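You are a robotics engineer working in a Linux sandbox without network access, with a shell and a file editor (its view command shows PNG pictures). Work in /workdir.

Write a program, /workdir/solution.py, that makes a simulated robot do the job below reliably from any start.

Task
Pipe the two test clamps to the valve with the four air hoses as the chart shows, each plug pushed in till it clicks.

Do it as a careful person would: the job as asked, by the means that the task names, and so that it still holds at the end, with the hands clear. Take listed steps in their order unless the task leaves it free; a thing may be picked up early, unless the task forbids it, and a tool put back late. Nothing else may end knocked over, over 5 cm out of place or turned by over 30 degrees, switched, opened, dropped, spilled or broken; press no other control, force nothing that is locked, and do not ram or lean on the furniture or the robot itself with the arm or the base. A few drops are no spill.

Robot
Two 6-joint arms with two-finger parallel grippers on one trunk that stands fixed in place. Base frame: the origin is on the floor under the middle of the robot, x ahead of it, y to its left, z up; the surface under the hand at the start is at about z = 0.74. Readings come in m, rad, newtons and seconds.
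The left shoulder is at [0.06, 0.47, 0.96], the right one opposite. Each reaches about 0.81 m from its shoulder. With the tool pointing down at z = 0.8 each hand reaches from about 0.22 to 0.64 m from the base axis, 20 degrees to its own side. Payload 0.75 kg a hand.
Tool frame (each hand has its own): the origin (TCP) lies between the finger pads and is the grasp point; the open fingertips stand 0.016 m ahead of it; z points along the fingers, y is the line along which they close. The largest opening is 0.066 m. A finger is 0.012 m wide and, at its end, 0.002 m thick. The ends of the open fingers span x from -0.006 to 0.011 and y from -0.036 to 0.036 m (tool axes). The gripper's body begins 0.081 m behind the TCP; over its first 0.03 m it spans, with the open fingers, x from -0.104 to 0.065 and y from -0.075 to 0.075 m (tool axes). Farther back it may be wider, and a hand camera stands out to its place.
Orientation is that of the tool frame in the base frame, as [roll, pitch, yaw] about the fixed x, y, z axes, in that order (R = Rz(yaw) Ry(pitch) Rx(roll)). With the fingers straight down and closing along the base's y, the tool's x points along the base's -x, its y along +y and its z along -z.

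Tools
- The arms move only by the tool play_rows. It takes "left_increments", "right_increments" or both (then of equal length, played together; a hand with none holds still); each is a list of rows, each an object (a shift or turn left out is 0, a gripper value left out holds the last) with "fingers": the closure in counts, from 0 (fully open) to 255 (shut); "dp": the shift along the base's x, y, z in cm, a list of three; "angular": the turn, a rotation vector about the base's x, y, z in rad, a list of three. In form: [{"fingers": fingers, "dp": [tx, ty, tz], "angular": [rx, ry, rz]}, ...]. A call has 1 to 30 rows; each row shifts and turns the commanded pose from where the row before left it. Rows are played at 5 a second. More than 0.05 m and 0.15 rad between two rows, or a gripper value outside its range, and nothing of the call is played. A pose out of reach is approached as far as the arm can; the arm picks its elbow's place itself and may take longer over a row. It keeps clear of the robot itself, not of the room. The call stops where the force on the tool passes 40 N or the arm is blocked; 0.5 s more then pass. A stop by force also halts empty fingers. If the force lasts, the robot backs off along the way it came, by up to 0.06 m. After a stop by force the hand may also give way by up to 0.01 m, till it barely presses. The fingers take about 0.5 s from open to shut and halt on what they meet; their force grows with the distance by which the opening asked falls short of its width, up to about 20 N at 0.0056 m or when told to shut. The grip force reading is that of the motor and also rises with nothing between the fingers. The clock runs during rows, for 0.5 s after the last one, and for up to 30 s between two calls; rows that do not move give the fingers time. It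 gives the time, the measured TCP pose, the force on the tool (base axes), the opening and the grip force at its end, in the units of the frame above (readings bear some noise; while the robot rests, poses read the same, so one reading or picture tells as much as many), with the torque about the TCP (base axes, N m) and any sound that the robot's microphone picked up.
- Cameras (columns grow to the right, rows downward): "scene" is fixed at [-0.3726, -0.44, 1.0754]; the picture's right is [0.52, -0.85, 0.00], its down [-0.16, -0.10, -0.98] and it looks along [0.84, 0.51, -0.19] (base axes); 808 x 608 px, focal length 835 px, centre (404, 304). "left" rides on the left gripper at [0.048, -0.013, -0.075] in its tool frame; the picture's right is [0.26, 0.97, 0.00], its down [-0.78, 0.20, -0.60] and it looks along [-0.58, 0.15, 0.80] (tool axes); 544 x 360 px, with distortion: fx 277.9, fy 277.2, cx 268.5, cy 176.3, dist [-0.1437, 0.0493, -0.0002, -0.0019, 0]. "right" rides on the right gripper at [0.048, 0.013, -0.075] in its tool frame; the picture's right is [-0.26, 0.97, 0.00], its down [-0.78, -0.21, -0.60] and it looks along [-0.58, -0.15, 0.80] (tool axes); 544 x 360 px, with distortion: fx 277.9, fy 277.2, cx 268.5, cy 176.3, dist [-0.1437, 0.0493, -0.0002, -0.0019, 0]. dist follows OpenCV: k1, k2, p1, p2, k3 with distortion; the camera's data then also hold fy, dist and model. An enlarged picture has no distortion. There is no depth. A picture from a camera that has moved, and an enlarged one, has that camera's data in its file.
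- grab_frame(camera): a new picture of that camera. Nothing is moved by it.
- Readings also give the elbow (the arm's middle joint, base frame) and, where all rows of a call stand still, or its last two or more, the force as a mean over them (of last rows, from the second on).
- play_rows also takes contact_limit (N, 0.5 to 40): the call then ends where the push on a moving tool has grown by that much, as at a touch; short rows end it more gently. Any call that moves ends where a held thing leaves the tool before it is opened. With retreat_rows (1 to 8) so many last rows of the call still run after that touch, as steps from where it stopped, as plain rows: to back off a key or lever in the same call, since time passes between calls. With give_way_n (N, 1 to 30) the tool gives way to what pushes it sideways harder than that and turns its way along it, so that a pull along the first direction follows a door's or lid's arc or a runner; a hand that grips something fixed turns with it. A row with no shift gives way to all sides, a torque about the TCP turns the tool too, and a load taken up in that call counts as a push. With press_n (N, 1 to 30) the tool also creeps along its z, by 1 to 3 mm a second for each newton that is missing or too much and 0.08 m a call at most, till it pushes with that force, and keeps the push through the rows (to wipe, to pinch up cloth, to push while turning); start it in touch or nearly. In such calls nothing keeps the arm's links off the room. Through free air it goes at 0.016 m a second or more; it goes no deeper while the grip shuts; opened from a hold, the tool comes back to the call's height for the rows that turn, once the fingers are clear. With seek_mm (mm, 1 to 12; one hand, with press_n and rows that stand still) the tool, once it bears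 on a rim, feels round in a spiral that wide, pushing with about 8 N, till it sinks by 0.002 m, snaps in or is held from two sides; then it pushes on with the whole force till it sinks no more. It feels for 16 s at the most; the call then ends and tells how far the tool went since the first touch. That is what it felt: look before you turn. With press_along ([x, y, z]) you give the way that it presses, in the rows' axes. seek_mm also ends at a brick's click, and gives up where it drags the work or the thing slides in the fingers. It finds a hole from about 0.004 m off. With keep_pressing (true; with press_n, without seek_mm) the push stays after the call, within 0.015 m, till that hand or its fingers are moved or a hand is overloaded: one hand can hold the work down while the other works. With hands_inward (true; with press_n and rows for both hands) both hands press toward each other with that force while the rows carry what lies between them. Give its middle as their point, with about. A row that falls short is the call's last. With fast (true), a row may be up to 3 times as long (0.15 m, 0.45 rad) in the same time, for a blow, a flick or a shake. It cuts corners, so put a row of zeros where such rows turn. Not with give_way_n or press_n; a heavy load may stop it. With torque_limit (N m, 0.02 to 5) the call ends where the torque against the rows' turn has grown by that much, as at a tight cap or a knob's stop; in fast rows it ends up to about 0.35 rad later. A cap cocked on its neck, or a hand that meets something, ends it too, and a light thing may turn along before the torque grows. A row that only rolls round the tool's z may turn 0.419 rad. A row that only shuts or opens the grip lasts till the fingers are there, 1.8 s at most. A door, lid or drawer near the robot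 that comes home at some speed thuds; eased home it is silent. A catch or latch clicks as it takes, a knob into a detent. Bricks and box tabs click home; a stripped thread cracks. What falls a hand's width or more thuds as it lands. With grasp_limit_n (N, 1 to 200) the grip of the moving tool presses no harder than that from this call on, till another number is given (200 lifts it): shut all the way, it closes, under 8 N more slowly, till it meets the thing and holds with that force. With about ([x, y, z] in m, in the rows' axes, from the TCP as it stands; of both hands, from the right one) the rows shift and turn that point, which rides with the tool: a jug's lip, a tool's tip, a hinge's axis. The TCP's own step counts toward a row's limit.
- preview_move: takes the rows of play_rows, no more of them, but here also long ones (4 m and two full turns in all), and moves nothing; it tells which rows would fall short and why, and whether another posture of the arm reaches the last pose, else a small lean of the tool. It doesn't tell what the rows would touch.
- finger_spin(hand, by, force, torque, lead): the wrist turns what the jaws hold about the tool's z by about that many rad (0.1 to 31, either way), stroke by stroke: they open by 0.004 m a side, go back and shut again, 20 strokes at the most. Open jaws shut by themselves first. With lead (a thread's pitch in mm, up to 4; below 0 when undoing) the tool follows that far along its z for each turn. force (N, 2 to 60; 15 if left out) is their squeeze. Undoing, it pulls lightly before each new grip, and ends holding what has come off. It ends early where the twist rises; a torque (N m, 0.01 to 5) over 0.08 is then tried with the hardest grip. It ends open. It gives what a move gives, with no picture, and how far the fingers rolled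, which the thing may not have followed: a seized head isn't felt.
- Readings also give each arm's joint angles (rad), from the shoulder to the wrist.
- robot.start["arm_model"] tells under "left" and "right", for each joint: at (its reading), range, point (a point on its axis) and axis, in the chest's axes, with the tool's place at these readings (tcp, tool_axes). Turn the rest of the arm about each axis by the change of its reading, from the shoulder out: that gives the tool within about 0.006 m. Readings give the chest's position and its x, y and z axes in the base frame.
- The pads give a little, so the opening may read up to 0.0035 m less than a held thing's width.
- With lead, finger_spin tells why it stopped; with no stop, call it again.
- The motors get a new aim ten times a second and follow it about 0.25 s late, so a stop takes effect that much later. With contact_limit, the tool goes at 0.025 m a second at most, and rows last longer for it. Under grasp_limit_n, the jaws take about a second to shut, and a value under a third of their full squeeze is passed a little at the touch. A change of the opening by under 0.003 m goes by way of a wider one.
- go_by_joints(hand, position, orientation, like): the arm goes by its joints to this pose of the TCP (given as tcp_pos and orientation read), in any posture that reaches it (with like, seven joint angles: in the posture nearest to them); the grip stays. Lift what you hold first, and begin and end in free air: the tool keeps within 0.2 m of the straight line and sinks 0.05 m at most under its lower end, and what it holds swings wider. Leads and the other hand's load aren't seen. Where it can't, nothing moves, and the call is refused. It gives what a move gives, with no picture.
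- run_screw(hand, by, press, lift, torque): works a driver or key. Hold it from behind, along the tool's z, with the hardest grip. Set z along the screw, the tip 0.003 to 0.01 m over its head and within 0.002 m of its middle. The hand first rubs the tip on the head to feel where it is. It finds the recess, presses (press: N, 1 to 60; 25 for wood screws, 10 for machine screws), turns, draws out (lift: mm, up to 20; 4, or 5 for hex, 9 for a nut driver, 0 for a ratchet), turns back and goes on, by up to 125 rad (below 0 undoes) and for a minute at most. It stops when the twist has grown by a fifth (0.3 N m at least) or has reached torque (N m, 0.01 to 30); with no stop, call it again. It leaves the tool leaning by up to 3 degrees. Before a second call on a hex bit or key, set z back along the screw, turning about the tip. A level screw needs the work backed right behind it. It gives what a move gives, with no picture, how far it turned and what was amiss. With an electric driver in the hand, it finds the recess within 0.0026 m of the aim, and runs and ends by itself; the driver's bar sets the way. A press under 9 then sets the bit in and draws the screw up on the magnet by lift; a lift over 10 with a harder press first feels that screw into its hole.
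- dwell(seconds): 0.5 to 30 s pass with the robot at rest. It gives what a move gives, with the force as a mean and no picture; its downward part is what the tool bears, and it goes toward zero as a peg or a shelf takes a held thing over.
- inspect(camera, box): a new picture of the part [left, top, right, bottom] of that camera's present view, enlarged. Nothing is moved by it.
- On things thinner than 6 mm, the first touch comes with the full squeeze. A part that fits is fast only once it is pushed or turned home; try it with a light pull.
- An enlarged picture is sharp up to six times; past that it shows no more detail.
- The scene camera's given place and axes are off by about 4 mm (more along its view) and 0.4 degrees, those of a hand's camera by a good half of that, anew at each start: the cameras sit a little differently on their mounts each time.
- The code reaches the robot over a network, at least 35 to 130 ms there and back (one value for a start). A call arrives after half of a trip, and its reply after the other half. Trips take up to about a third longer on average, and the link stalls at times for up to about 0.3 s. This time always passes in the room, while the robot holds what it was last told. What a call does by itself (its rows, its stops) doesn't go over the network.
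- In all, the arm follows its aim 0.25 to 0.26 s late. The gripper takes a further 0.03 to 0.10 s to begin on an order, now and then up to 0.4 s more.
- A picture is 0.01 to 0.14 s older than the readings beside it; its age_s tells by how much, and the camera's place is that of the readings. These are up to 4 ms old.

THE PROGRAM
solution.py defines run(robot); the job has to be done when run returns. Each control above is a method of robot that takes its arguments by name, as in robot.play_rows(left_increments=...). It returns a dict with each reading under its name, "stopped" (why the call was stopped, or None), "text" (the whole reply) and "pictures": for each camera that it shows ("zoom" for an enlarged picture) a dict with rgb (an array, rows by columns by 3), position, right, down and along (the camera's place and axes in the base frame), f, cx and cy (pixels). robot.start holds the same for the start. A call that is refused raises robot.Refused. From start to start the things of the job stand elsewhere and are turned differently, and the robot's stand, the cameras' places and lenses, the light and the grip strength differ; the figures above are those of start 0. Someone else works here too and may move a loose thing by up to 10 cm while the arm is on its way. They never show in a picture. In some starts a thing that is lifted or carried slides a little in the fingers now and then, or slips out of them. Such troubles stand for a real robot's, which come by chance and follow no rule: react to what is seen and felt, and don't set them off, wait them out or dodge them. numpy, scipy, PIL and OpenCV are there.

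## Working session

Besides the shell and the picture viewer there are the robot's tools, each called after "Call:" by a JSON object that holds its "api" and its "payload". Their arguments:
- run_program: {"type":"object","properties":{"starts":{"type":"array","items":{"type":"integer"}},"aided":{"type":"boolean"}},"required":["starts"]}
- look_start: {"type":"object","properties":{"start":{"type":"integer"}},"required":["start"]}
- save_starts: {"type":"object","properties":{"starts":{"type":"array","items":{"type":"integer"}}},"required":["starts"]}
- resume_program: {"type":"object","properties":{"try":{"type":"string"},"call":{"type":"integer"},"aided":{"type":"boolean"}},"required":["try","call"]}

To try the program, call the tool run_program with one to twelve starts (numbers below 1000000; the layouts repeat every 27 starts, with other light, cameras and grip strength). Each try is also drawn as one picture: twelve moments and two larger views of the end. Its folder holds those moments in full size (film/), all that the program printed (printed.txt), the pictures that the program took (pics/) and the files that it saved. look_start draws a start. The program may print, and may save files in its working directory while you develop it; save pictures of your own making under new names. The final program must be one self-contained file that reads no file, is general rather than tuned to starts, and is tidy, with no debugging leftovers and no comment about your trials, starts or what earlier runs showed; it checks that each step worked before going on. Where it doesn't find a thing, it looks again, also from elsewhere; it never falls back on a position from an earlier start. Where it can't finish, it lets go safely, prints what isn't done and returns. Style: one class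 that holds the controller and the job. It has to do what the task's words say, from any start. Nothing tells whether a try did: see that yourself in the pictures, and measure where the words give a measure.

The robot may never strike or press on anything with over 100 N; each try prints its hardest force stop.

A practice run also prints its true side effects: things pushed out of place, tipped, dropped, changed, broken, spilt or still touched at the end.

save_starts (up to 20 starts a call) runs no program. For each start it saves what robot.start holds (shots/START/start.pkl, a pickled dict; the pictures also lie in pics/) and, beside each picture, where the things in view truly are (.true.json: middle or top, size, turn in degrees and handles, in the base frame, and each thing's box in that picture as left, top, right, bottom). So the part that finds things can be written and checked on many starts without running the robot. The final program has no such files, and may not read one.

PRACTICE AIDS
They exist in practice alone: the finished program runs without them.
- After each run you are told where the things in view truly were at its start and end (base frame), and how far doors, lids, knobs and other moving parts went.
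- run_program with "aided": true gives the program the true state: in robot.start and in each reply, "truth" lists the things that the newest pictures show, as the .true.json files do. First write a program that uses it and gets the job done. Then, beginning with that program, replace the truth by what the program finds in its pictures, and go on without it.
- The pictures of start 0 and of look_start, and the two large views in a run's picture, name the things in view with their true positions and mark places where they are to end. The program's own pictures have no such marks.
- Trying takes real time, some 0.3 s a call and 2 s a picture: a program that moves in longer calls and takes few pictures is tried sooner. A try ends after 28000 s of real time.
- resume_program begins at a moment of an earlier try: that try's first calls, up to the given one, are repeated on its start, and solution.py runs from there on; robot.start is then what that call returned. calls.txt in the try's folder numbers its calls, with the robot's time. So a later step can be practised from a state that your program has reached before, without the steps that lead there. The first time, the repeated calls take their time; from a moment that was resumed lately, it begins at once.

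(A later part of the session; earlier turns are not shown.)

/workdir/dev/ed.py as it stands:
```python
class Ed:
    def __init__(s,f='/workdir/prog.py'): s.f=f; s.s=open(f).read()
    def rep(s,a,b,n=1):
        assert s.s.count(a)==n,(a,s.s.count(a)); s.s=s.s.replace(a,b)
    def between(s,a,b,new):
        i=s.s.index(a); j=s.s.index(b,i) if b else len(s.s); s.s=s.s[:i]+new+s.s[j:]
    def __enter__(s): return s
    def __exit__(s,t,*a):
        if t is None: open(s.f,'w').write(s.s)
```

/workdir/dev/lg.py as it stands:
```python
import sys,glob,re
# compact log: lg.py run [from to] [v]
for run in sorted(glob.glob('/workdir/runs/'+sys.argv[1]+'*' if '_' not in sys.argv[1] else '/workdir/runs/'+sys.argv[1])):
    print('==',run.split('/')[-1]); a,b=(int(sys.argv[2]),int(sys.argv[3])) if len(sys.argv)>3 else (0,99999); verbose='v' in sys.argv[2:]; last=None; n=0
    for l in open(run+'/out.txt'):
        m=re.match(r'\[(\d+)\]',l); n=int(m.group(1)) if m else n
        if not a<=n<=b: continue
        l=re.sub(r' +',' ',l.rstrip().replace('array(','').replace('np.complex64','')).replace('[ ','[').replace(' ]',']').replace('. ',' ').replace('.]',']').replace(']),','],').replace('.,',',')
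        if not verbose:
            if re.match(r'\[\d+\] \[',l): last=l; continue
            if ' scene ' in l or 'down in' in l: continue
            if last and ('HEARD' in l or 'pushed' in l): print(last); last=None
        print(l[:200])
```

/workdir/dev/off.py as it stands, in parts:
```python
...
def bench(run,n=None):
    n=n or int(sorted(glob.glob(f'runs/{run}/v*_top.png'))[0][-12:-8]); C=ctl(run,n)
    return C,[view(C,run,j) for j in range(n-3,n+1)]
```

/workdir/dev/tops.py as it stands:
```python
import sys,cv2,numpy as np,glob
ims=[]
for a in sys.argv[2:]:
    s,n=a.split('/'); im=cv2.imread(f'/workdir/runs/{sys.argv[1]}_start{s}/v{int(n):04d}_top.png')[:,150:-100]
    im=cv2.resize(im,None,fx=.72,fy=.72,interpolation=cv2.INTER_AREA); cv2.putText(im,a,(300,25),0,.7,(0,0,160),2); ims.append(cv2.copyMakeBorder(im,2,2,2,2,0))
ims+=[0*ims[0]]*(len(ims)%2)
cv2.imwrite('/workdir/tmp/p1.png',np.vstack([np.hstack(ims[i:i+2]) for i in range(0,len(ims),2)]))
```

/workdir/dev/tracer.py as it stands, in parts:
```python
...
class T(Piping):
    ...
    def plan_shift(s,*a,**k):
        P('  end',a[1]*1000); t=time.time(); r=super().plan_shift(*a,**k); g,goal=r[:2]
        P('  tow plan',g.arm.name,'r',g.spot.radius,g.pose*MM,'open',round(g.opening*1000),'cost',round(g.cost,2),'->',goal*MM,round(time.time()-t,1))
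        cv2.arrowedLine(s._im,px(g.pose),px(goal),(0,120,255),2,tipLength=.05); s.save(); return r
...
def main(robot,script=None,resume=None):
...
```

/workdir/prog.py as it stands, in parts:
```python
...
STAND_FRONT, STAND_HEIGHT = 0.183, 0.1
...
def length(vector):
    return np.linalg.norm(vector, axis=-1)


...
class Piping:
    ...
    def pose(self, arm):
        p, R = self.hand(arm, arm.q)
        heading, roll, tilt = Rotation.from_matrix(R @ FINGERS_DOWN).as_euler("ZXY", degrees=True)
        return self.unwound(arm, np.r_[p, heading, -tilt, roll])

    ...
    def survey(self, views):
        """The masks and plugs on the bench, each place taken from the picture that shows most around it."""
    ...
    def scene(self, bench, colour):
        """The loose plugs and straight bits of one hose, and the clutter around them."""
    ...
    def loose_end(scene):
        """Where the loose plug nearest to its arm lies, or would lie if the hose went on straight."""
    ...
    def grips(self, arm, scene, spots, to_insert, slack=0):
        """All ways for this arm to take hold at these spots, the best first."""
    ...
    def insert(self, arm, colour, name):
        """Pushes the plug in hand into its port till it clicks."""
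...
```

```bash
cd /workdir; sed -n 1010,1321p prog.py
```

```text
        way = BEND_RADIUS * np.array([-np.sin(bend), 1 - np.cos(bend)]) + (distance - BEND_RADIUS * bend) * along(75)
        return scene.anchors[0][:2] + way * [1, scene.arm.side]

    @staticmethod
    def leash(scene, spot, end):
        """How far from its fitted plug this spot of a hose may be taken without drawing it taut."""
        return max(HOSE_LENGTH - length(end - spot.place) - 0.1, 0.88 * length(spot.place - scene.anchors[0]))

    def carrying(self, scene, end, grip, goal):
        """The way through the air from the hold to the goal."""
        lift = [0, 0, min(0.04 + 0.55 * length(end - grip.spot.place), 0.16)]
        path = np.array([self.over_bench(shifted(pose, lift)) for pose in (grip.arm.put_down, goal)])
        if end[0] < self.edge:
            path[1, 0] = -0.09
        for anchor in scene.anchors:
            ways = path[:, :3] - anchor
            room = np.sqrt(np.maximum(self.leash(scene, grip.spot, end) ** 2 - ways[:, 2] ** 2, 0.06 ** 2))
            path[:, :2] = anchor[:2] + ways[:, :2] * np.minimum(room / length(ways[:, :2]), 1)[:, None]
        return [*path, goal]

    @staticmethod
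    def hauling(scene, start, goal):
        """The way for a hose that hangs from its fitted plug over the edge: up over that plug, down along the rig."""
        anchor, mirror = scene.anchors[0], scene.arm.mirror[:3]
        span = length(start[:3] - anchor)
        path = np.array([(start + goal) / 2] + [goal] * len(HAULING))
        path[:-1, :3] = anchor + min(0.92 * span, 0.2) * HAULING * mirror
        path[-1, 1] = anchor[1] + 0.57 * span * mirror[1]
        return path

    def shift(self, scene, end):
        """Carries the end of a hose to a free place within its arm's reach.

        A hose curls as it slides, so it is laid out anew if its tail has swung to the bench's edge.
        """
        planned, goal, backwards = self.plan_shift(scene, end)
        arm = planned.arm
        self.pin(scene, arm, planned.pose, goal)
        self.take(planned, scene.colour)
        if scene.anchors and end[0] < self.edge:
            path = self.hauling(scene, arm.put_down, goal)
        else:
            path = self.carrying(scene, end, planned, goal)
        self.move(arm, *path[:-1], pace=0.018)
        self.move(arm, path[-1], pace=0.018)
        self.unpin(arm)
        for _ in range(LAYINGS):
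            if scene.anchors or not self.hangs_over(arm, scene.colour):
                break
            self.lay_out(arm, 0 if arm is scene.arm else -0.1 * arm.side, backwards)
            self.move(arm, shifted(self.pose(arm), [-0.01, 0, -0.025]))
        self.let_go(arm)

    def lay_out(self, arm, y, backwards=False):
        """Lifts the whole hose by the end in hand and lays it down from its tail to this y.

        A hose that trails towards the middle is first drawn out from under the others.
        """
        pose, laying = self.pose(arm), shifted(LAYING * arm.mirror, [0, y, 0])
        pose[2] = max(pose[2], DRAWING[0, 2])
        if backwards:
            laying[:, 3:5] = laying[:, 3:5] * [1, -1] + [180, 0]
            lifting = [np.r_[pose[:2], 0.3, pose[3], 0, 0], np.r_[laying[0, :4], 0, 0]]
        elif wrap(pose[3]) * arm.side > 30:
            lifting = [way for way in DRAWING * arm.mirror if (way[1] - pose[1]) * arm.side > 0]
            lifting.append(HANGING * arm.mirror)
        else:
            lifting = [np.r_[np.clip(pose[:2] - 0.1 * along(pose[3]), -0.45, 0.45), 0.3, pose[3], 45, 0]]
        self.move(arm, pose, *lifting, laying[0], pace=0.02)
        self.unpin(arm)
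        self.listen(self.robot.dwell(seconds=3))
        self.move(arm, *laying[1:], pace=0.02)

    def hangs_over(self, arm, colour):
        """Whether the hose in hand comes to the bench's edge, as the other hand sees it past this arm."""
        views = []
        for pose, rows in zip(LOOKOUTS, (WHOLE, HOVER, HOVER)):
            self.move(arm.other, pose * arm.other.mirror, pace=0.035)
            views.append(self.top_view(self.picture(arm.other, rows)))
        hand, elbow = self.pose(arm), (self.reply[arm.name + "_elbow"] - self.origin) @ self.frame
        links = np.concatenate([np.linspace(drawn_back(hand, WRIST)[:3], end, 8) for end in (hand[:3], elbow)])
        for view in views:
            ray = GRID[view.masks[colour] & (GRID[..., 0] < self.edge + 0.03)][:, None] - view.place
            clearance = length(np.cross(ray, links - view.place)) / length(ray)
            if (clearance > 0.075 * (colour == "black")).all(1).sum() > 50:
                return True
        return False

    # ---- Plugging in ----

    def measure_held(self, arm, colour, expected, last):
        """Where the plug is in the fingers ([x, y, z, tilt, skew]) and where the port is."""
        view = self.picture(arm, SLIT)
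        maps = self.material_maps(view, colour)

        def parts(x):
            return plug_parts(view.tcp + view.tool @ x[:3], view.tool @ plug_axis(x)) + port_parts(x[5:])

        spread = np.array([0.004, 0.0015, 0.001, 4, 1, 0.003, 0.003, 0.003])
        layout, found = fit_outline(view, maps, parts, last, expected, spread)
        if not found > 0.2:
            raise RuntimeError(f"the {colour} plug is not seen before its port")
        return layout

    @staticmethod
    def in_line(layout, roll, distance):
        """The pose that has the plug on the port's axis with its tip this far before the port."""
        pose = np.array([0, 0, 0, 0, layout[3], roll], float)
        pose[:3] = layout[5:] - [distance, 0, 0] - tool_axes(pose) @ (layout[:3] + NOSE * plug_axis(layout))
        return pose

    def mouth(self, arm, layout):
        """The pose that has the plug's tip at the port, leaning no more than the arm's reach demands."""
        for roll in -arm.side * np.arange(31):
            if self.overreach(arm, self.in_line(layout, roll, -0.02)) < 0:
                break
        return shifted(self.in_line(layout, roll, 0), arm.bias)

    def line_up(self, arm, colour, expected, layout, aim):
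        """Brings the plug's tip just before the port, measuring both on the way."""
        mouth = shifted(self.mouth(arm, layout), aim)
        self.move(arm, shifted(mouth, [-0.036, 0, 0]))
        for distance in (0.028, 0.019, 0.005):
            for _ in range(6):
                rest = mouth[0] - self.pose(arm)[0]
                if rest > distance:
                    self.advance(arm, mouth, 0.001 + rest / 8)
            if distance > 0.01:
                self.check_hold(arm, SLEEVE_RADIUS)
                layout = self.measure_held(arm, colour, expected, layout)
                mouth = shifted(self.mouth(arm, layout), aim)
        if layout[0] > 0.009 or self.collides(shifted(mouth, [SEATED - 0.008, 0, 0])):
            raise RuntimeError(f"the {colour} plug has shifted in the fingers")
        return layout, mouth

    def push(self, arm, mouth):
        """Pushes along the port's axis, ever harder, till the plug clicks or sticks. Gives the depth."""
        free, force, depth = arm.force[0], 0, self.pose(arm)[0] - mouth[0]
        self.heard = ""
        while not self.clicked() and depth < 0.02 and force < (13 if depth < ENTERED else 45):
            before = depth
            if force:
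                self.press(arm, mouth, force)
            else:
                self.advance(arm, mouth, 0.0015, learn=False)
            depth, resistance = self.pose(arm)[0] - mouth[0], free - arm.force[0]
            if depth - before < 0.001 or (not force and resistance > 3):
                force += 3
            if length(arm.force) > 32 or (depth < ENTERED and resistance > 11):
                break
        if self.clicked():
            self.press(arm, mouth, min(force, 12))
        self.aim(arm, [arm.q + arm.sag])
        return depth

    def clicked(self):
        return self.heard.rfind("snap") > self.heard.rfind("pop")

    def push_from_behind(self, arm, mouth, layout):
        """Takes hold of a plug that is half in behind its sleeve, where the fingers cannot slide, and pushes."""
        behind = shifted(mouth, [layout[0] - 0.022, 0, -0.004])
        self.set_fingers(arm, 0.02)
        self.move(arm, shifted(behind, [0.002, 0, 0]))
        self.advance(arm, behind, 0.003)
        self.advance(arm, behind, 0.002)
        self.set_fingers(arm, 0)
        if arm.gap > 0.003:
            self.push(arm, behind)

    def insert(self, arm, colour, name):
        """Pushes the plug in hand into its port till it clicks."""
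        layout = expected = np.r_[0.002, 0, 0.011, TILT, 0, PORTS[name]]
        before = shifted(self.mouth(arm, layout), [-0.043, 0, 0])
        self.move(arm, before)
        for aim in AIMS * [1, arm.side, 1]:
            layout, mouth = self.line_up(arm, colour, expected, layout, aim)
            entered = self.push(arm, mouth) > ENTERED
            if self.clicked():
                arm.bias += np.clip(aim + (self.pose(arm) - mouth)[:3], -0.002, 0.002) * [0, 0.4, 0.4]
            elif entered:
                self.push_from_behind(arm, mouth, layout)
            if entered or self.clicked():
                break
        if not self.clicked():
            raise RuntimeError(f"the {colour} plug does not click into {name}")

    def plug_in(self, grip, scene):
        """Takes a plug and fits it; before the first of a hose's plugs, the hose is laid out towards its clamp."""
        arm, colour = grip.arm, scene.colour
        name = next(name for name in CHART[colour] if name not in self.fitted)
        self.pin(scene, arm, grip.pose)
        self.take(grip, colour)
        if scene.anchors:
            self.move(arm, self.over_bench(self.pose(arm)), self.over_bench(np.r_[PORTS[name], 0, TILT, 0]))
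        else:
            for _ in range(LAYINGS):
                self.lay_out(arm, PORTS[name][1])
                self.move(arm, np.r_[LAYING[-1, 0], PORTS[name][1], LAYING[-1, 2], 0, TILT, 0], pace=0.012)
                arm.put_down = shifted(SET_ASIDE * arm.mirror, [0, PORTS[name][1], 0])
                if not self.hangs_over(arm, colour):
                    break
        self.insert(arm, colour, name)
        self.fitted.add(name)
        self.heights, self.tries[colour] = self.obstacles(), 0
        self.let_go(arm)

    # ---- The job ----

    def put_back(self, arm):
        if arm.put_down is not None and arm.gap > 0.0005:
            above, pose = shifted(arm.put_down, [0, 0, 0.04]), self.pose(arm)
            self.move(arm, np.r_[min(pose[0], -0.06), pose[1:]], self.over_bench(pose), self.over_bench(above))
            self.move(arm, above, arm.put_down)

    def recover(self):
        """Lays down what a hand still holds and lifts both hands clear."""
        for arm in self.arms:
            if not self.attempt(self.put_back, arm):
                self.attempt(self.put_back, arm)
            if arm.gap < 0.05:
                self.attempt(self.let_go, arm)

    def exposure(self, scene):
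        """How close (0 to 1) a hose lies to the bench's edge."""
        x = np.sort(GRID[scene.own][:, 0])
        return np.interp(x[50] - self.edge, [0.04, 0.08], [1, 0]) if len(x) > 50 else 0

    @staticmethod
    def hinders(scene, other):
        """Whether this hose, once fitted, is in the way of taking or moving the other one."""
        if other is scene or other.end is None or scene.anchors:
            return False
        if other.arm is scene.arm and not other.grips and scene.colour not in other.upper:
            return True
        return bool(under_loop(scene.colour, other.end))

    @staticmethod
    def entrainment(scene):
        """How far the hoses that lie over this one reach beyond the end by which it is drawn out."""
        side = scene.arm.side
        reaches = [np.percentile(GRID[upper.own][:, 1] * side, 95) for upper in scene.covers if upper.own.any()]
        return 0 if scene.end is None else max([0] + [reach - scene.end[1] * side for reach in reaches])

    def next_step(self, bench):
        """The colour, method and arguments of the most promising step.

        A hose that is begun is finished first, then come those at the bench's edge, and of crossed
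        hoses the upper one. Ends that are or will be out of reach are moved before loops cover them.
        """
        scenes = [self.scene(bench, colour) for colour in CHART if len(self.ports_fitted(colour)) < 2]
        for scene in scenes:
            scene.end, scene.upper = self.loose_end(scene), self.lying_over(bench, scene.colour)
            scene.grips, scene.exposure = self.grips(scene.arm, scene, scene.plugs, True), self.exposure(scene)
            scene.covers = [other for other in scenes if other.colour in scene.upper and not scene.anchors]
        under = [[other is scene or other.colour in scene.upper for other in scenes] for scene in scenes]
        under = np.linalg.matrix_power(under, len(scenes))
        options = []
        for order, (scene, depth) in enumerate(zip(scenes, (under & ~under.T).sum(1))):
            tries = self.tries[scene.colour]
            rank = (order + len(scene.covers)) / 2 + 1.5 * tries - 40 * len(scene.anchors)
            rank += 8 * depth + 20 * self.entrainment(scene)
            rank -= 12 * max(other.exposure for other in scenes if other is scene or scene.colour in other.upper)
            hindrance = 7 * any(self.hinders(scene, other) for other in scenes)
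            for grip in scene.grips:
                cost = grip.cost + 2 * self.failures_at(grip.spot) + 2.5 * (grip.spot.heading * scene.arm.side < 0)
                options.append((rank + cost + hindrance, scene.colour, self.plug_in, grip, scene))
            if scene.end is not None:
                threatened = any(self.hinders(other, scene) for other in scenes)
                cost = 4.5 + tries / 2 + hindrance * (not threatened) if scene.grips else -2
                options.append((rank + cost, scene.colour, self.shift, scene, scene.end))
        if not options:
            raise RuntimeError("no loose hose is in sight")
        return min(options, key=lambda option: option[0])[1:]

    def do_step(self, variant):
        """Looks over the bench and does what is best done next."""
        bench = self.overview(variant)
        self.finished = len(self.fitted) == len(PORTS)
        if not self.finished:
            colour, step, *arguments = self.next_step(bench)
            self.tries[colour] += 1
            step(*arguments)

    def attempt(self, step, *arguments):
        """Whether the step went through."""
        try:
            step(*arguments)
            return True
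        except (RuntimeError, ValueError, self.robot.Refused) as setback:
            print(f"Setback: {setback}.")
            return False

    def pipe(self):
        setbacks = 0
        for _ in range(ROUNDS):
            if not self.attempt(self.do_step, setbacks):
                setbacks += 1
                self.recover()
            if self.finished:
                break

    def work(self):
        if any(self.attempt(self.find_rig, variant) for variant in range(len(ELSEWHERE))):
            self.pipe()
        for arm in self.arms:
            self.attempt(self.park, arm)
        missing = [f"{colour} into {name}" for colour in CHART for name in CHART[colour] if name not in self.fitted]
        print(f"Not done: {', '.join(missing)}." if missing else "All eight plugs have clicked in.")


def run(robot):
    Piping(robot).work()
```

```bash
cd /workdir; cat dev/off.py; python3 dev/lg.py 079_start292 480 640 | cut -c1-200 | head -60
```

```text
"""offline: rebuild controller + views from a run"""
import sys,glob,pickle,re; sys.path[:0]=['/workdir','/workdir/dev']
from prog import *
from t10 import load
np.set_printoptions(precision=1,suppress=True,linewidth=200)
def ctl(run,n=None):
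    ns=sorted(int(re.findall(r'snap(\d+)',f)[0]) for f in glob.glob(f'runs/{run}/snap*.pkl')); k=ns[0] if n is None else max(i for i in ns if i<n)
    C=Piping.__new__(Piping); C.__dict__.update(pickle.load(open(f'runs/{run}/snap{k}.pkl','rb'))); C.arms[1].other,C.arms[0].other=C.arms; return C
def view(C,run,n):
    v=load(f'runs/{run}/view{n:04d}.pkl'); v.arm=C.arms[v.arm=='right']; return C.locate(v)
def bench(run,n=None):
    n=n or int(sorted(glob.glob(f'runs/{run}/v*_top.png'))[0][-12:-8]); C=ctl(run,n)
    return C,[view(C,run,j) for j in range(n-3,n+1)]
== 079_start292
[483] ROUND t 692 fitted 5
[490] ATTEMPT shift ['blue']
[490] end [-477.7 190.4 3.3]
[490] tow plan left r 0.0033 [-228.5 84.7 18.2 343.2 -20 -10] open 16 cost 1.94 -> [-140 210 22.2 -90 -20 0] 0.0
[490] take left 0.0033 [-228.5 84.7 18.2 343.2 -20 -10] cost 1.94
[494] close [-225.7 81.3 18.2 342.2 -20 -10] open 16 cost 1.94
[506] taken err [1.1 -2 0.8 -359.9 0.5 -0.7] gap 4.2 grip 31.6
[510] let go left [-139 185.9 22.2 -90.2 -20.3 -0.5] gap 4.2
[514] ROUND t 736 fitted 5
[521] ATTEMPT plug_in ['blue', 'SILL SHUT']
[521] take left 0.0075 [-137.8 371.9 17 68 25 0] cost 0.0
[525] close [-138.3 371.8 17 67.3 25 0] open 25 cost 0.0
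[537] taken err [3.4 -1.6 1.5 -0.5 -0.2 -0.9] gap 13.4 grip 32.5
[543] SABOTAGE blue [-171.2 224.1 78 59.6 26.3 0.4]
[544] shot dropped [('blue', -236, 341, 7, 84), ('blue', -15, 78, 38, 0), ('black', -14, 28, 38, 0), ('black', -15, 198, 39, -1), ('green', -14, -22, 39, -1), ('red', 32, -671, -733, -175)]
[544] RECOVER RuntimeError('sabotage')
[544] let go left [-171.2 224.1 78 59.6 26.3 0.4] gap 49.5
[548] ROUND t 780 fitted 5
[555] ATTEMPT shift ['blue']
[555] end [-250.1 466.7 3.3]
[555] RECOVER RuntimeError('the blue hose offers no hold')
[555] ROUND t 784 fitted 5
[561] ATTEMPT shift ['blue']
[561] end [-247.3 466.8 3.3]
[561] RECOVER RuntimeError('the blue hose offers no hold')
[561] ROUND t 788 fitted 5
[567] ATTEMPT shift ['blue']
[567] end [-250.5 466.6 3.3]
[567] RECOVER RuntimeError('the blue hose offers no hold')
[567] ROUND t 793 fitted 5
[573] ATTEMPT shift ['blue']
[573] end [-247.9 466.8 3.3]
[573] RECOVER RuntimeError('the blue hose offers no hold')
[573] ROUND t 796 fitted 5
[579] ATTEMPT shift ['blue']
[579] end [-247.4 466.8 3.3]
[579] RECOVER RuntimeError('the blue hose offers no hold')
[579] Traceback (most recent call last):
 File "/workdir/dev/tracer.py", line 151, in main
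 script(C) if script else C.work()
 ~~~~~~^^^
 File "solution.py", line 24, in script
 C.work()
 ~~~~~~^^
 File "/workdir/prog.py", line 1313, in work
 self.pipe()
 ~~~~~~~~~^^
 File "/workdir/prog.py", line 1307, in pipe
 self.recover()
 ~~~~~~~~~~~~^^
 File "/workdir/dev/tracer.py", line 126, in recover
 if s._setbacks>=CAP: raise SystemError('cap')
 ^^^^^^^^^^^^^^^^^^^^^^^^
SystemError: cap
```

```bash
cd /workdir; cat > tmp/t_nohold.py <<'E'
import sys; sys.path[:0]=['/workdir/dev']
from off import *
C,views=bench('079_start292',555)
b=C.survey(views); s=C.scene(b,'blue'); end=C.loose_end(s)
print('edge',C.edge,'origin',C.origin,'stand',STAND_FRONT-C.origin[0],'end',end,'plugs',[(p.place,p.heading) for p in s.plugs])
for bit in s.bits:
    g=[gg for a in C.arms for gg in C.grips(a,s,[bit],False)]
    print((bit.place*1000).round(),round(float(bit.heading)),round(length(bit.place-end),3),len(g),[ (x.arm.name,x.pose[3:].round().tolist(),round(x.cost,1)) for x in g[:2]])
E
python3 tmp/t_nohold.py; python3 dev/tops.py 079 292/555
```

```text
edge -0.2505 origin [0.4 0.1 0.7] stand -0.2523441175994737 end [-0.3  0.5  0. ] plugs []
[-244.  197.    3.] 97 0.27 0 []
[-245.  204.    3.] 98 0.263 0 []
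[-246.  212.    3.] 94 0.255 0 []
[-246.  223.    3.] 86 0.244 0 []
[-245.  233.    3.] 84 0.233 0 []
[-244.  248.    3.] 88 0.219 0 []
[-244.  258.    3.] 90 0.209 0 []
[-245.  281.    3.] 93 0.185 0 []
[-245.  282.    3.] 93 0.184 0 []
[-247.  302.    3.] 97 0.165 0 []
[-247.  305.    3.] 96 0.161 0 []
[-248.  312.    3.] 95 0.155 0 []
[-247.  344.    3.] 91 0.123 0 []
[-233.  114.    3.] 103 0.353 0 []
[-234.  118.    3.] 97 0.349 0 []
[-236.  137.    3.] 100 0.33 0 []
[-238.  147.    3.] 102 0.319 0 []
[-241.  162.    3.] 99 0.305 0 []
[-242.  166.    3.] 97 0.3 0 []
[-243.  181.    3.] 94 0.285 0 []
[-243.  186.    3.] 94 0.281 0 []
[-245.  199.    3.] 97 0.267 0 []
[-246.  210.    3.] 95 0.256 0 []
[-246.  223.    3.] 86 0.243 0 []
[-245.  234.    3.] 85 0.233 0 []
[-244.  247.    3.] 88 0.219 0 []
[-244.  258.    3.] 90 0.209 0 []
[-244.  272.    3.] 92 0.195 0 []
[-245.  282.    3.] 94 0.185 0 []
[-246.  295.    3.] 96 0.171 0 []
[-247.  305.    3.] 97 0.162 0 []
[-248.  311.    3.] 95 0.155 0 []
[-247.  344.    3.] 92 0.123 0 []
[-227.  107.    3.] 151 0.361 2 [('left', [151.0, 25.0, 0.0], np.float64(1.6)), ('left', [331.0, -20.0, -10.0], np.float64(1.9))]
[-231.  110.    3.] 125 0.357 0 []
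[-233.  114.    3.] 101 0.353 0 []
[-235.  127.    3.] 96 0.34 0 []
[-223.  104.    3.] 165 0.363 6 [('left', [345.0, -20.0, 0.0], np.float64(1.5)), ('left', [165.0, 25.0, 0.0], np.float64(1.6))]
[-223.  105.    3.] 164 0.363 6 [('left', [344.0, -20.0, 0.0], np.float64(1.5)), ('left', [164.0, 25.0, 0.0], np.float64(1.6))]
[-213.  102.    3.] 171 0.366 6 [('left', [351.0, -20.0, 0.0], np.float64(4.5)), ('left', [171.0, 25.0, 0.0], np.float64(4.6))]
[-214.  102.    3.] 171 0.366 6 [('left', [351.0, -20.0, 0.0], np.float64(4.5)), ('left', [171.0, 25.0, 0.0], np.float64(4.6))]
```

View /workdir/tmp/p1.png

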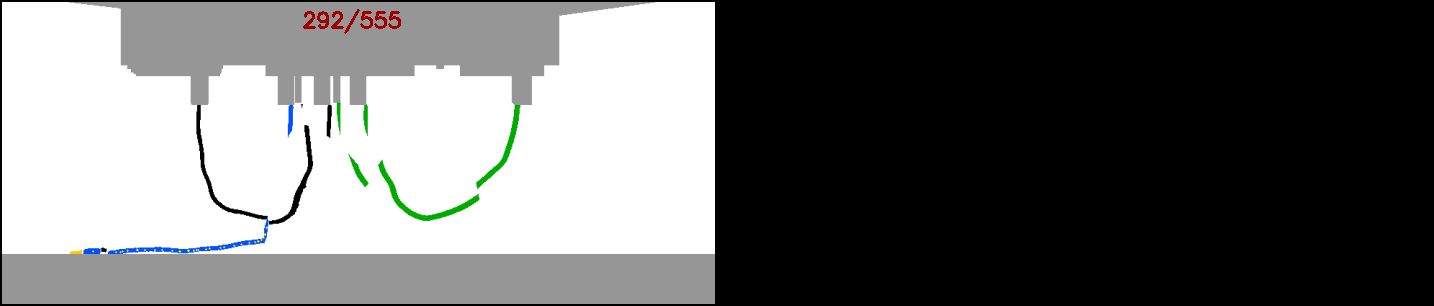

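```bash
cd /workdir/dev; python3 - <<'E'
from ed import Ed
with Ed() as e:
    e.rep('''        spots = [spot for spot in scene.plugs + scene.bits if length(spot.place - end) < 0.3]
        best = (np.inf, None, None)
        for grip in [grip for each in self.arms for grip in self.grips(each, scene, spots, False)]:
''','''        grips = [grip for each in self.arms for grip in self.grips(each, scene, scene.plugs + scene.bits, False)]
        best = (np.inf, None, None)
        for grip in [grip for grip in grips if length(grip.spot.place - end) < 0.3] or grips:
''')
E
cd /workdir; cat >> tmp/t_nohold.py <<'E'
import time; t=time.time()
g,goal,back=C.plan_shift(s,end); print(g.arm.name,g.pose*[1e3,1e3,1e3,1,1,1],goal*[1e3,1e3,1e3,1,1,1],back,time.time()-t)
E
python3 tmp/t_nohold.py | tail -1; cat src/stub.py; cat src/sab.py; sed -n 135,160p dev/tracer.py; grep -n "^54[4-9]\|^55[0-5]" runs/079_start292/calls.txt | cut -c1-150
```

```text
left [-219.5  105.4   18.2  330.6  -20.   -10. ] [-120.   110.    22.2  -90.   -20.     0. ] True 0.17297744750976562
import sys; sys.path[:0]=['/workdir','/workdir/dev']
import tracer
def run(robot): tracer.main(robot)
import sys; sys.path[:0]=['/workdir','/workdir/dev']
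import tracer
from tracer import *
def script(C):
    insert,move=T.insert,T.move; done=set()
    rng=np.random.default_rng(int(abs(C.reply['left_tcp_pos'][0])*1e6)); count=[rng.integers(1,30)]
    def drop(s,arm,what):
        s.set_fingers(arm,0.05); s.robot.dwell(seconds=2); arm.put_down=None; P('  SABOTAGE',what,s.pose(arm)*MM); s.shot('dropped'); s._setbacks=getattr(s,'_setbacks',0)-1
        raise RuntimeError('sabotage')
    def dropping(s,arm,colour,name):
        if s.ports_fitted(colour) and colour not in done and colour in ('blue','green'):
            done.add(colour)
            s.move(arm,np.r_[-0.1,PORTS[name][1],0.075,0,TILT,0])
            s.move(arm,np.r_[-0.17,PORTS[name][1]-0.03*arm.side,0.08,60*arm.side,TILT,0])
            drop(s,arm,colour)
        return insert(s,arm,colour,name)
    def moving(s,arm,*goals,**k):
        if arm.put_down is not None and len(goals)>2 and len(s.fitted)%2==0:
            if 0<count[0]<=len(goals):
                n=count[0]; count[0]=-1; move(s,arm,*goals[:n],**k); drop(s,arm,'air')
            count[0]-=len(goals)
        return move(s,arm,*goals,**k)
    T.insert,T.move=dropping,moving
    C.work()
def run(robot): tracer.main(robot,script)
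    def tail(s,colour,arm):
        r=s.robot.grab_frame(camera='scene'); cv2.imwrite(f'v{s.robot.n:04d}_scene.jpg',r['pictures']['scene']['rgb'][...,::-1]); p=s.pose(arm)
        ts=[((np.array(t['centre'])-s.origin)@s.frame,t) for t in r.get('truth') or [] if t['name']==colour+' hose plug']
        return [(*np.round(c*1000).astype(int).tolist(),int(wrap(t['yaw']+90)),t.get('tilt')) for c,t in ts if length(c-p[:3])>0.04]
    def snap(s):
        d={k:v for k,v in s.__dict__.items() if k not in('robot','sightings','_im','move')}; d['reply']={k:v for k,v in d['reply'].items() if k!='pictures'}
        pickle.dump(d,open(f'snap{s.robot.n}.pkl','wb'))
def main(robot,script=None,resume=None):
    global OUT,RB
    OUT=open('out.txt','w'); RB=Rec(robot,resume[1] if resume else 0); t0=time.time()
    try:
        if resume:
            C=T.__new__(T); C.__dict__.update(pickle.load(open(f'/workdir/runs/{resume[0]}/snap{resume[1]}.pkl','rb'))); C.robot=RB; C.sightings=[]; C.__dict__.setdefault('popped',False); C.__dict__.setdefault('finished',False)
            C.arms[1].other,C.arms[0].other=C.arms
            for a in C.arms: a.__dict__.setdefault('mount',a.eye); a.__dict__.setdefault('limits',(np.array([[-3.05433, 3.05433], [-1.81514, 1.22173], [0.03491, 3.10669], [-3.05433, 3.05433], [-1.8326, 2.19911], [-3.05433, 3.05433]])+[.1,-.1]).T)
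        else: C=T(RB)
        script(C) if script else C.work()
        P('END fitted',len(C.fitted),'t',C.reply['time'],'real',round(time.time()-t0)); print('fitted',len(C.fitted))
    except BaseException:
        P(traceback.format_exc()); print(traceback.format_exc()[-600:])
544:544 775.1 s grab_frame
545:545 776.1 s play_rows
546:546 777.1 s play_rows
547:547 778.3 s play_rows
548:548 779.9 s play_rows
549:549 780.9 s play_rows
550:550 783.4 s play_rows
551:551 784.4 s play_rows
552:552 784.5 s inspect
553:553 784.6 s inspect
554:554 784.9 s inspect
555:555 785.0 s inspect
```

```bash
cd /workdir; ls runs/079_start292/snap*; cat > solution.py <<'E'
import sys; sys.path[:0]=['/workdir','/workdir/dev']
import tracer
def run(robot): tracer.main(robot,None,('079_start292',548))
E
```

```text
runs/079_start292/snap134.pkl
runs/079_start292/snap167.pkl
runs/079_start292/snap196.pkl
runs/079_start292/snap250.pkl
runs/079_start292/snap316.pkl
runs/079_start292/snap34.pkl
runs/079_start292/snap369.pkl
runs/079_start292/snap483.pkl
runs/079_start292/snap514.pkl
runs/079_start292/snap548.pkl
runs/079_start292/snap555.pkl
runs/079_start292/snap561.pkl
runs/079_start292/snap567.pkl
runs/079_start292/snap573.pkl
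runs/079_start292/snap66.pkl
```

Call:
{"api": "resume_program", "payload": {"try": "079_start292", "call": 548, "aided": true}}

```text
start 292: the program ran to its end; ended at 979 s after 102 calls; force stops 0; side effects: rig red a on the floor; rig red b on the floor; picture: runs/080_start292/film.png
truly, at the start (base frame, m): blue air hose middle [0.385, 0.158, 0.743]; blue hose plug middle [0.415, 0.394, 0.747], turned -6.0 degrees; blue hose plug middle [0.365, -0.079, 0.747], turned 174.0 degrees; black air hose middle [0.301, -0.026, 0.743]; black hose plug middle [0.305, 0.212, 0.747], turned 0.0 degrees; black hose plug middle [0.309, -0.264, 0.747], turned -180.0 degrees; green air hose middle [0.231, 0.088, 0.743]; green hose plug middle [0.227, 0.325, 0.747], turned -2.0 degrees; green hose plug middle [0.253, -0.149, 0.747], turned 179.0 degrees; red air hose middle [0.208, -0.065, 0.745]; red hose plug middle [0.261, 0.163, 0.748], turned -21.0 degrees; red hose plug middle [0.231, -0.296, 0.747], turned -164.0 degrees
truly, at the end (base frame, m): blue air hose middle [0.241, 0.208, 0.761]; blue hose plug middle [0.18, 0.406, 0.748], turned 2.0 degrees; blue hose plug middle [0.421, 0.135, 0.779], turned -90.0 degrees; black air hose middle [0.3, 0.17, 0.759]; black hose plug middle [0.421, 0.085, 0.779], turned -90.0 degrees; black hose plug middle [0.421, 0.255, 0.78], turned -91.0 degrees; green air hose middle [0.305, -0.074, 0.77]; green hose plug middle [0.421, -0.195, 0.78], turned -90.0 degrees; green hose plug middle [0.421, 0.035, 0.78], turned -91.0 degrees
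Setback: the left camera does not find the bench's edge.
Setback: the left camera does not find the bench's edge.
Setback: the left camera does not find the bench's edge.
Not done: red into B2, red into BELT SHUT, blue into SILL SHUT.
fitted 5
```

```bash
cd /workdir; cp prog.py src/prog_081.py; cp prog.py solution.py; awk 'length>120' solution.py | wc -l; python3 -m pyflakes solution.py 2>&1 | head; python3 -c "
import sys; sys.path.insert(0,'.'); import solution; print('ok')"; uptime; nproc
```

```text
0
python3.13: No module named pyflakes
ok
 12:20:34 up 20:56,  0 users,  load average: 0.52, 0.18, 0.11
2
```

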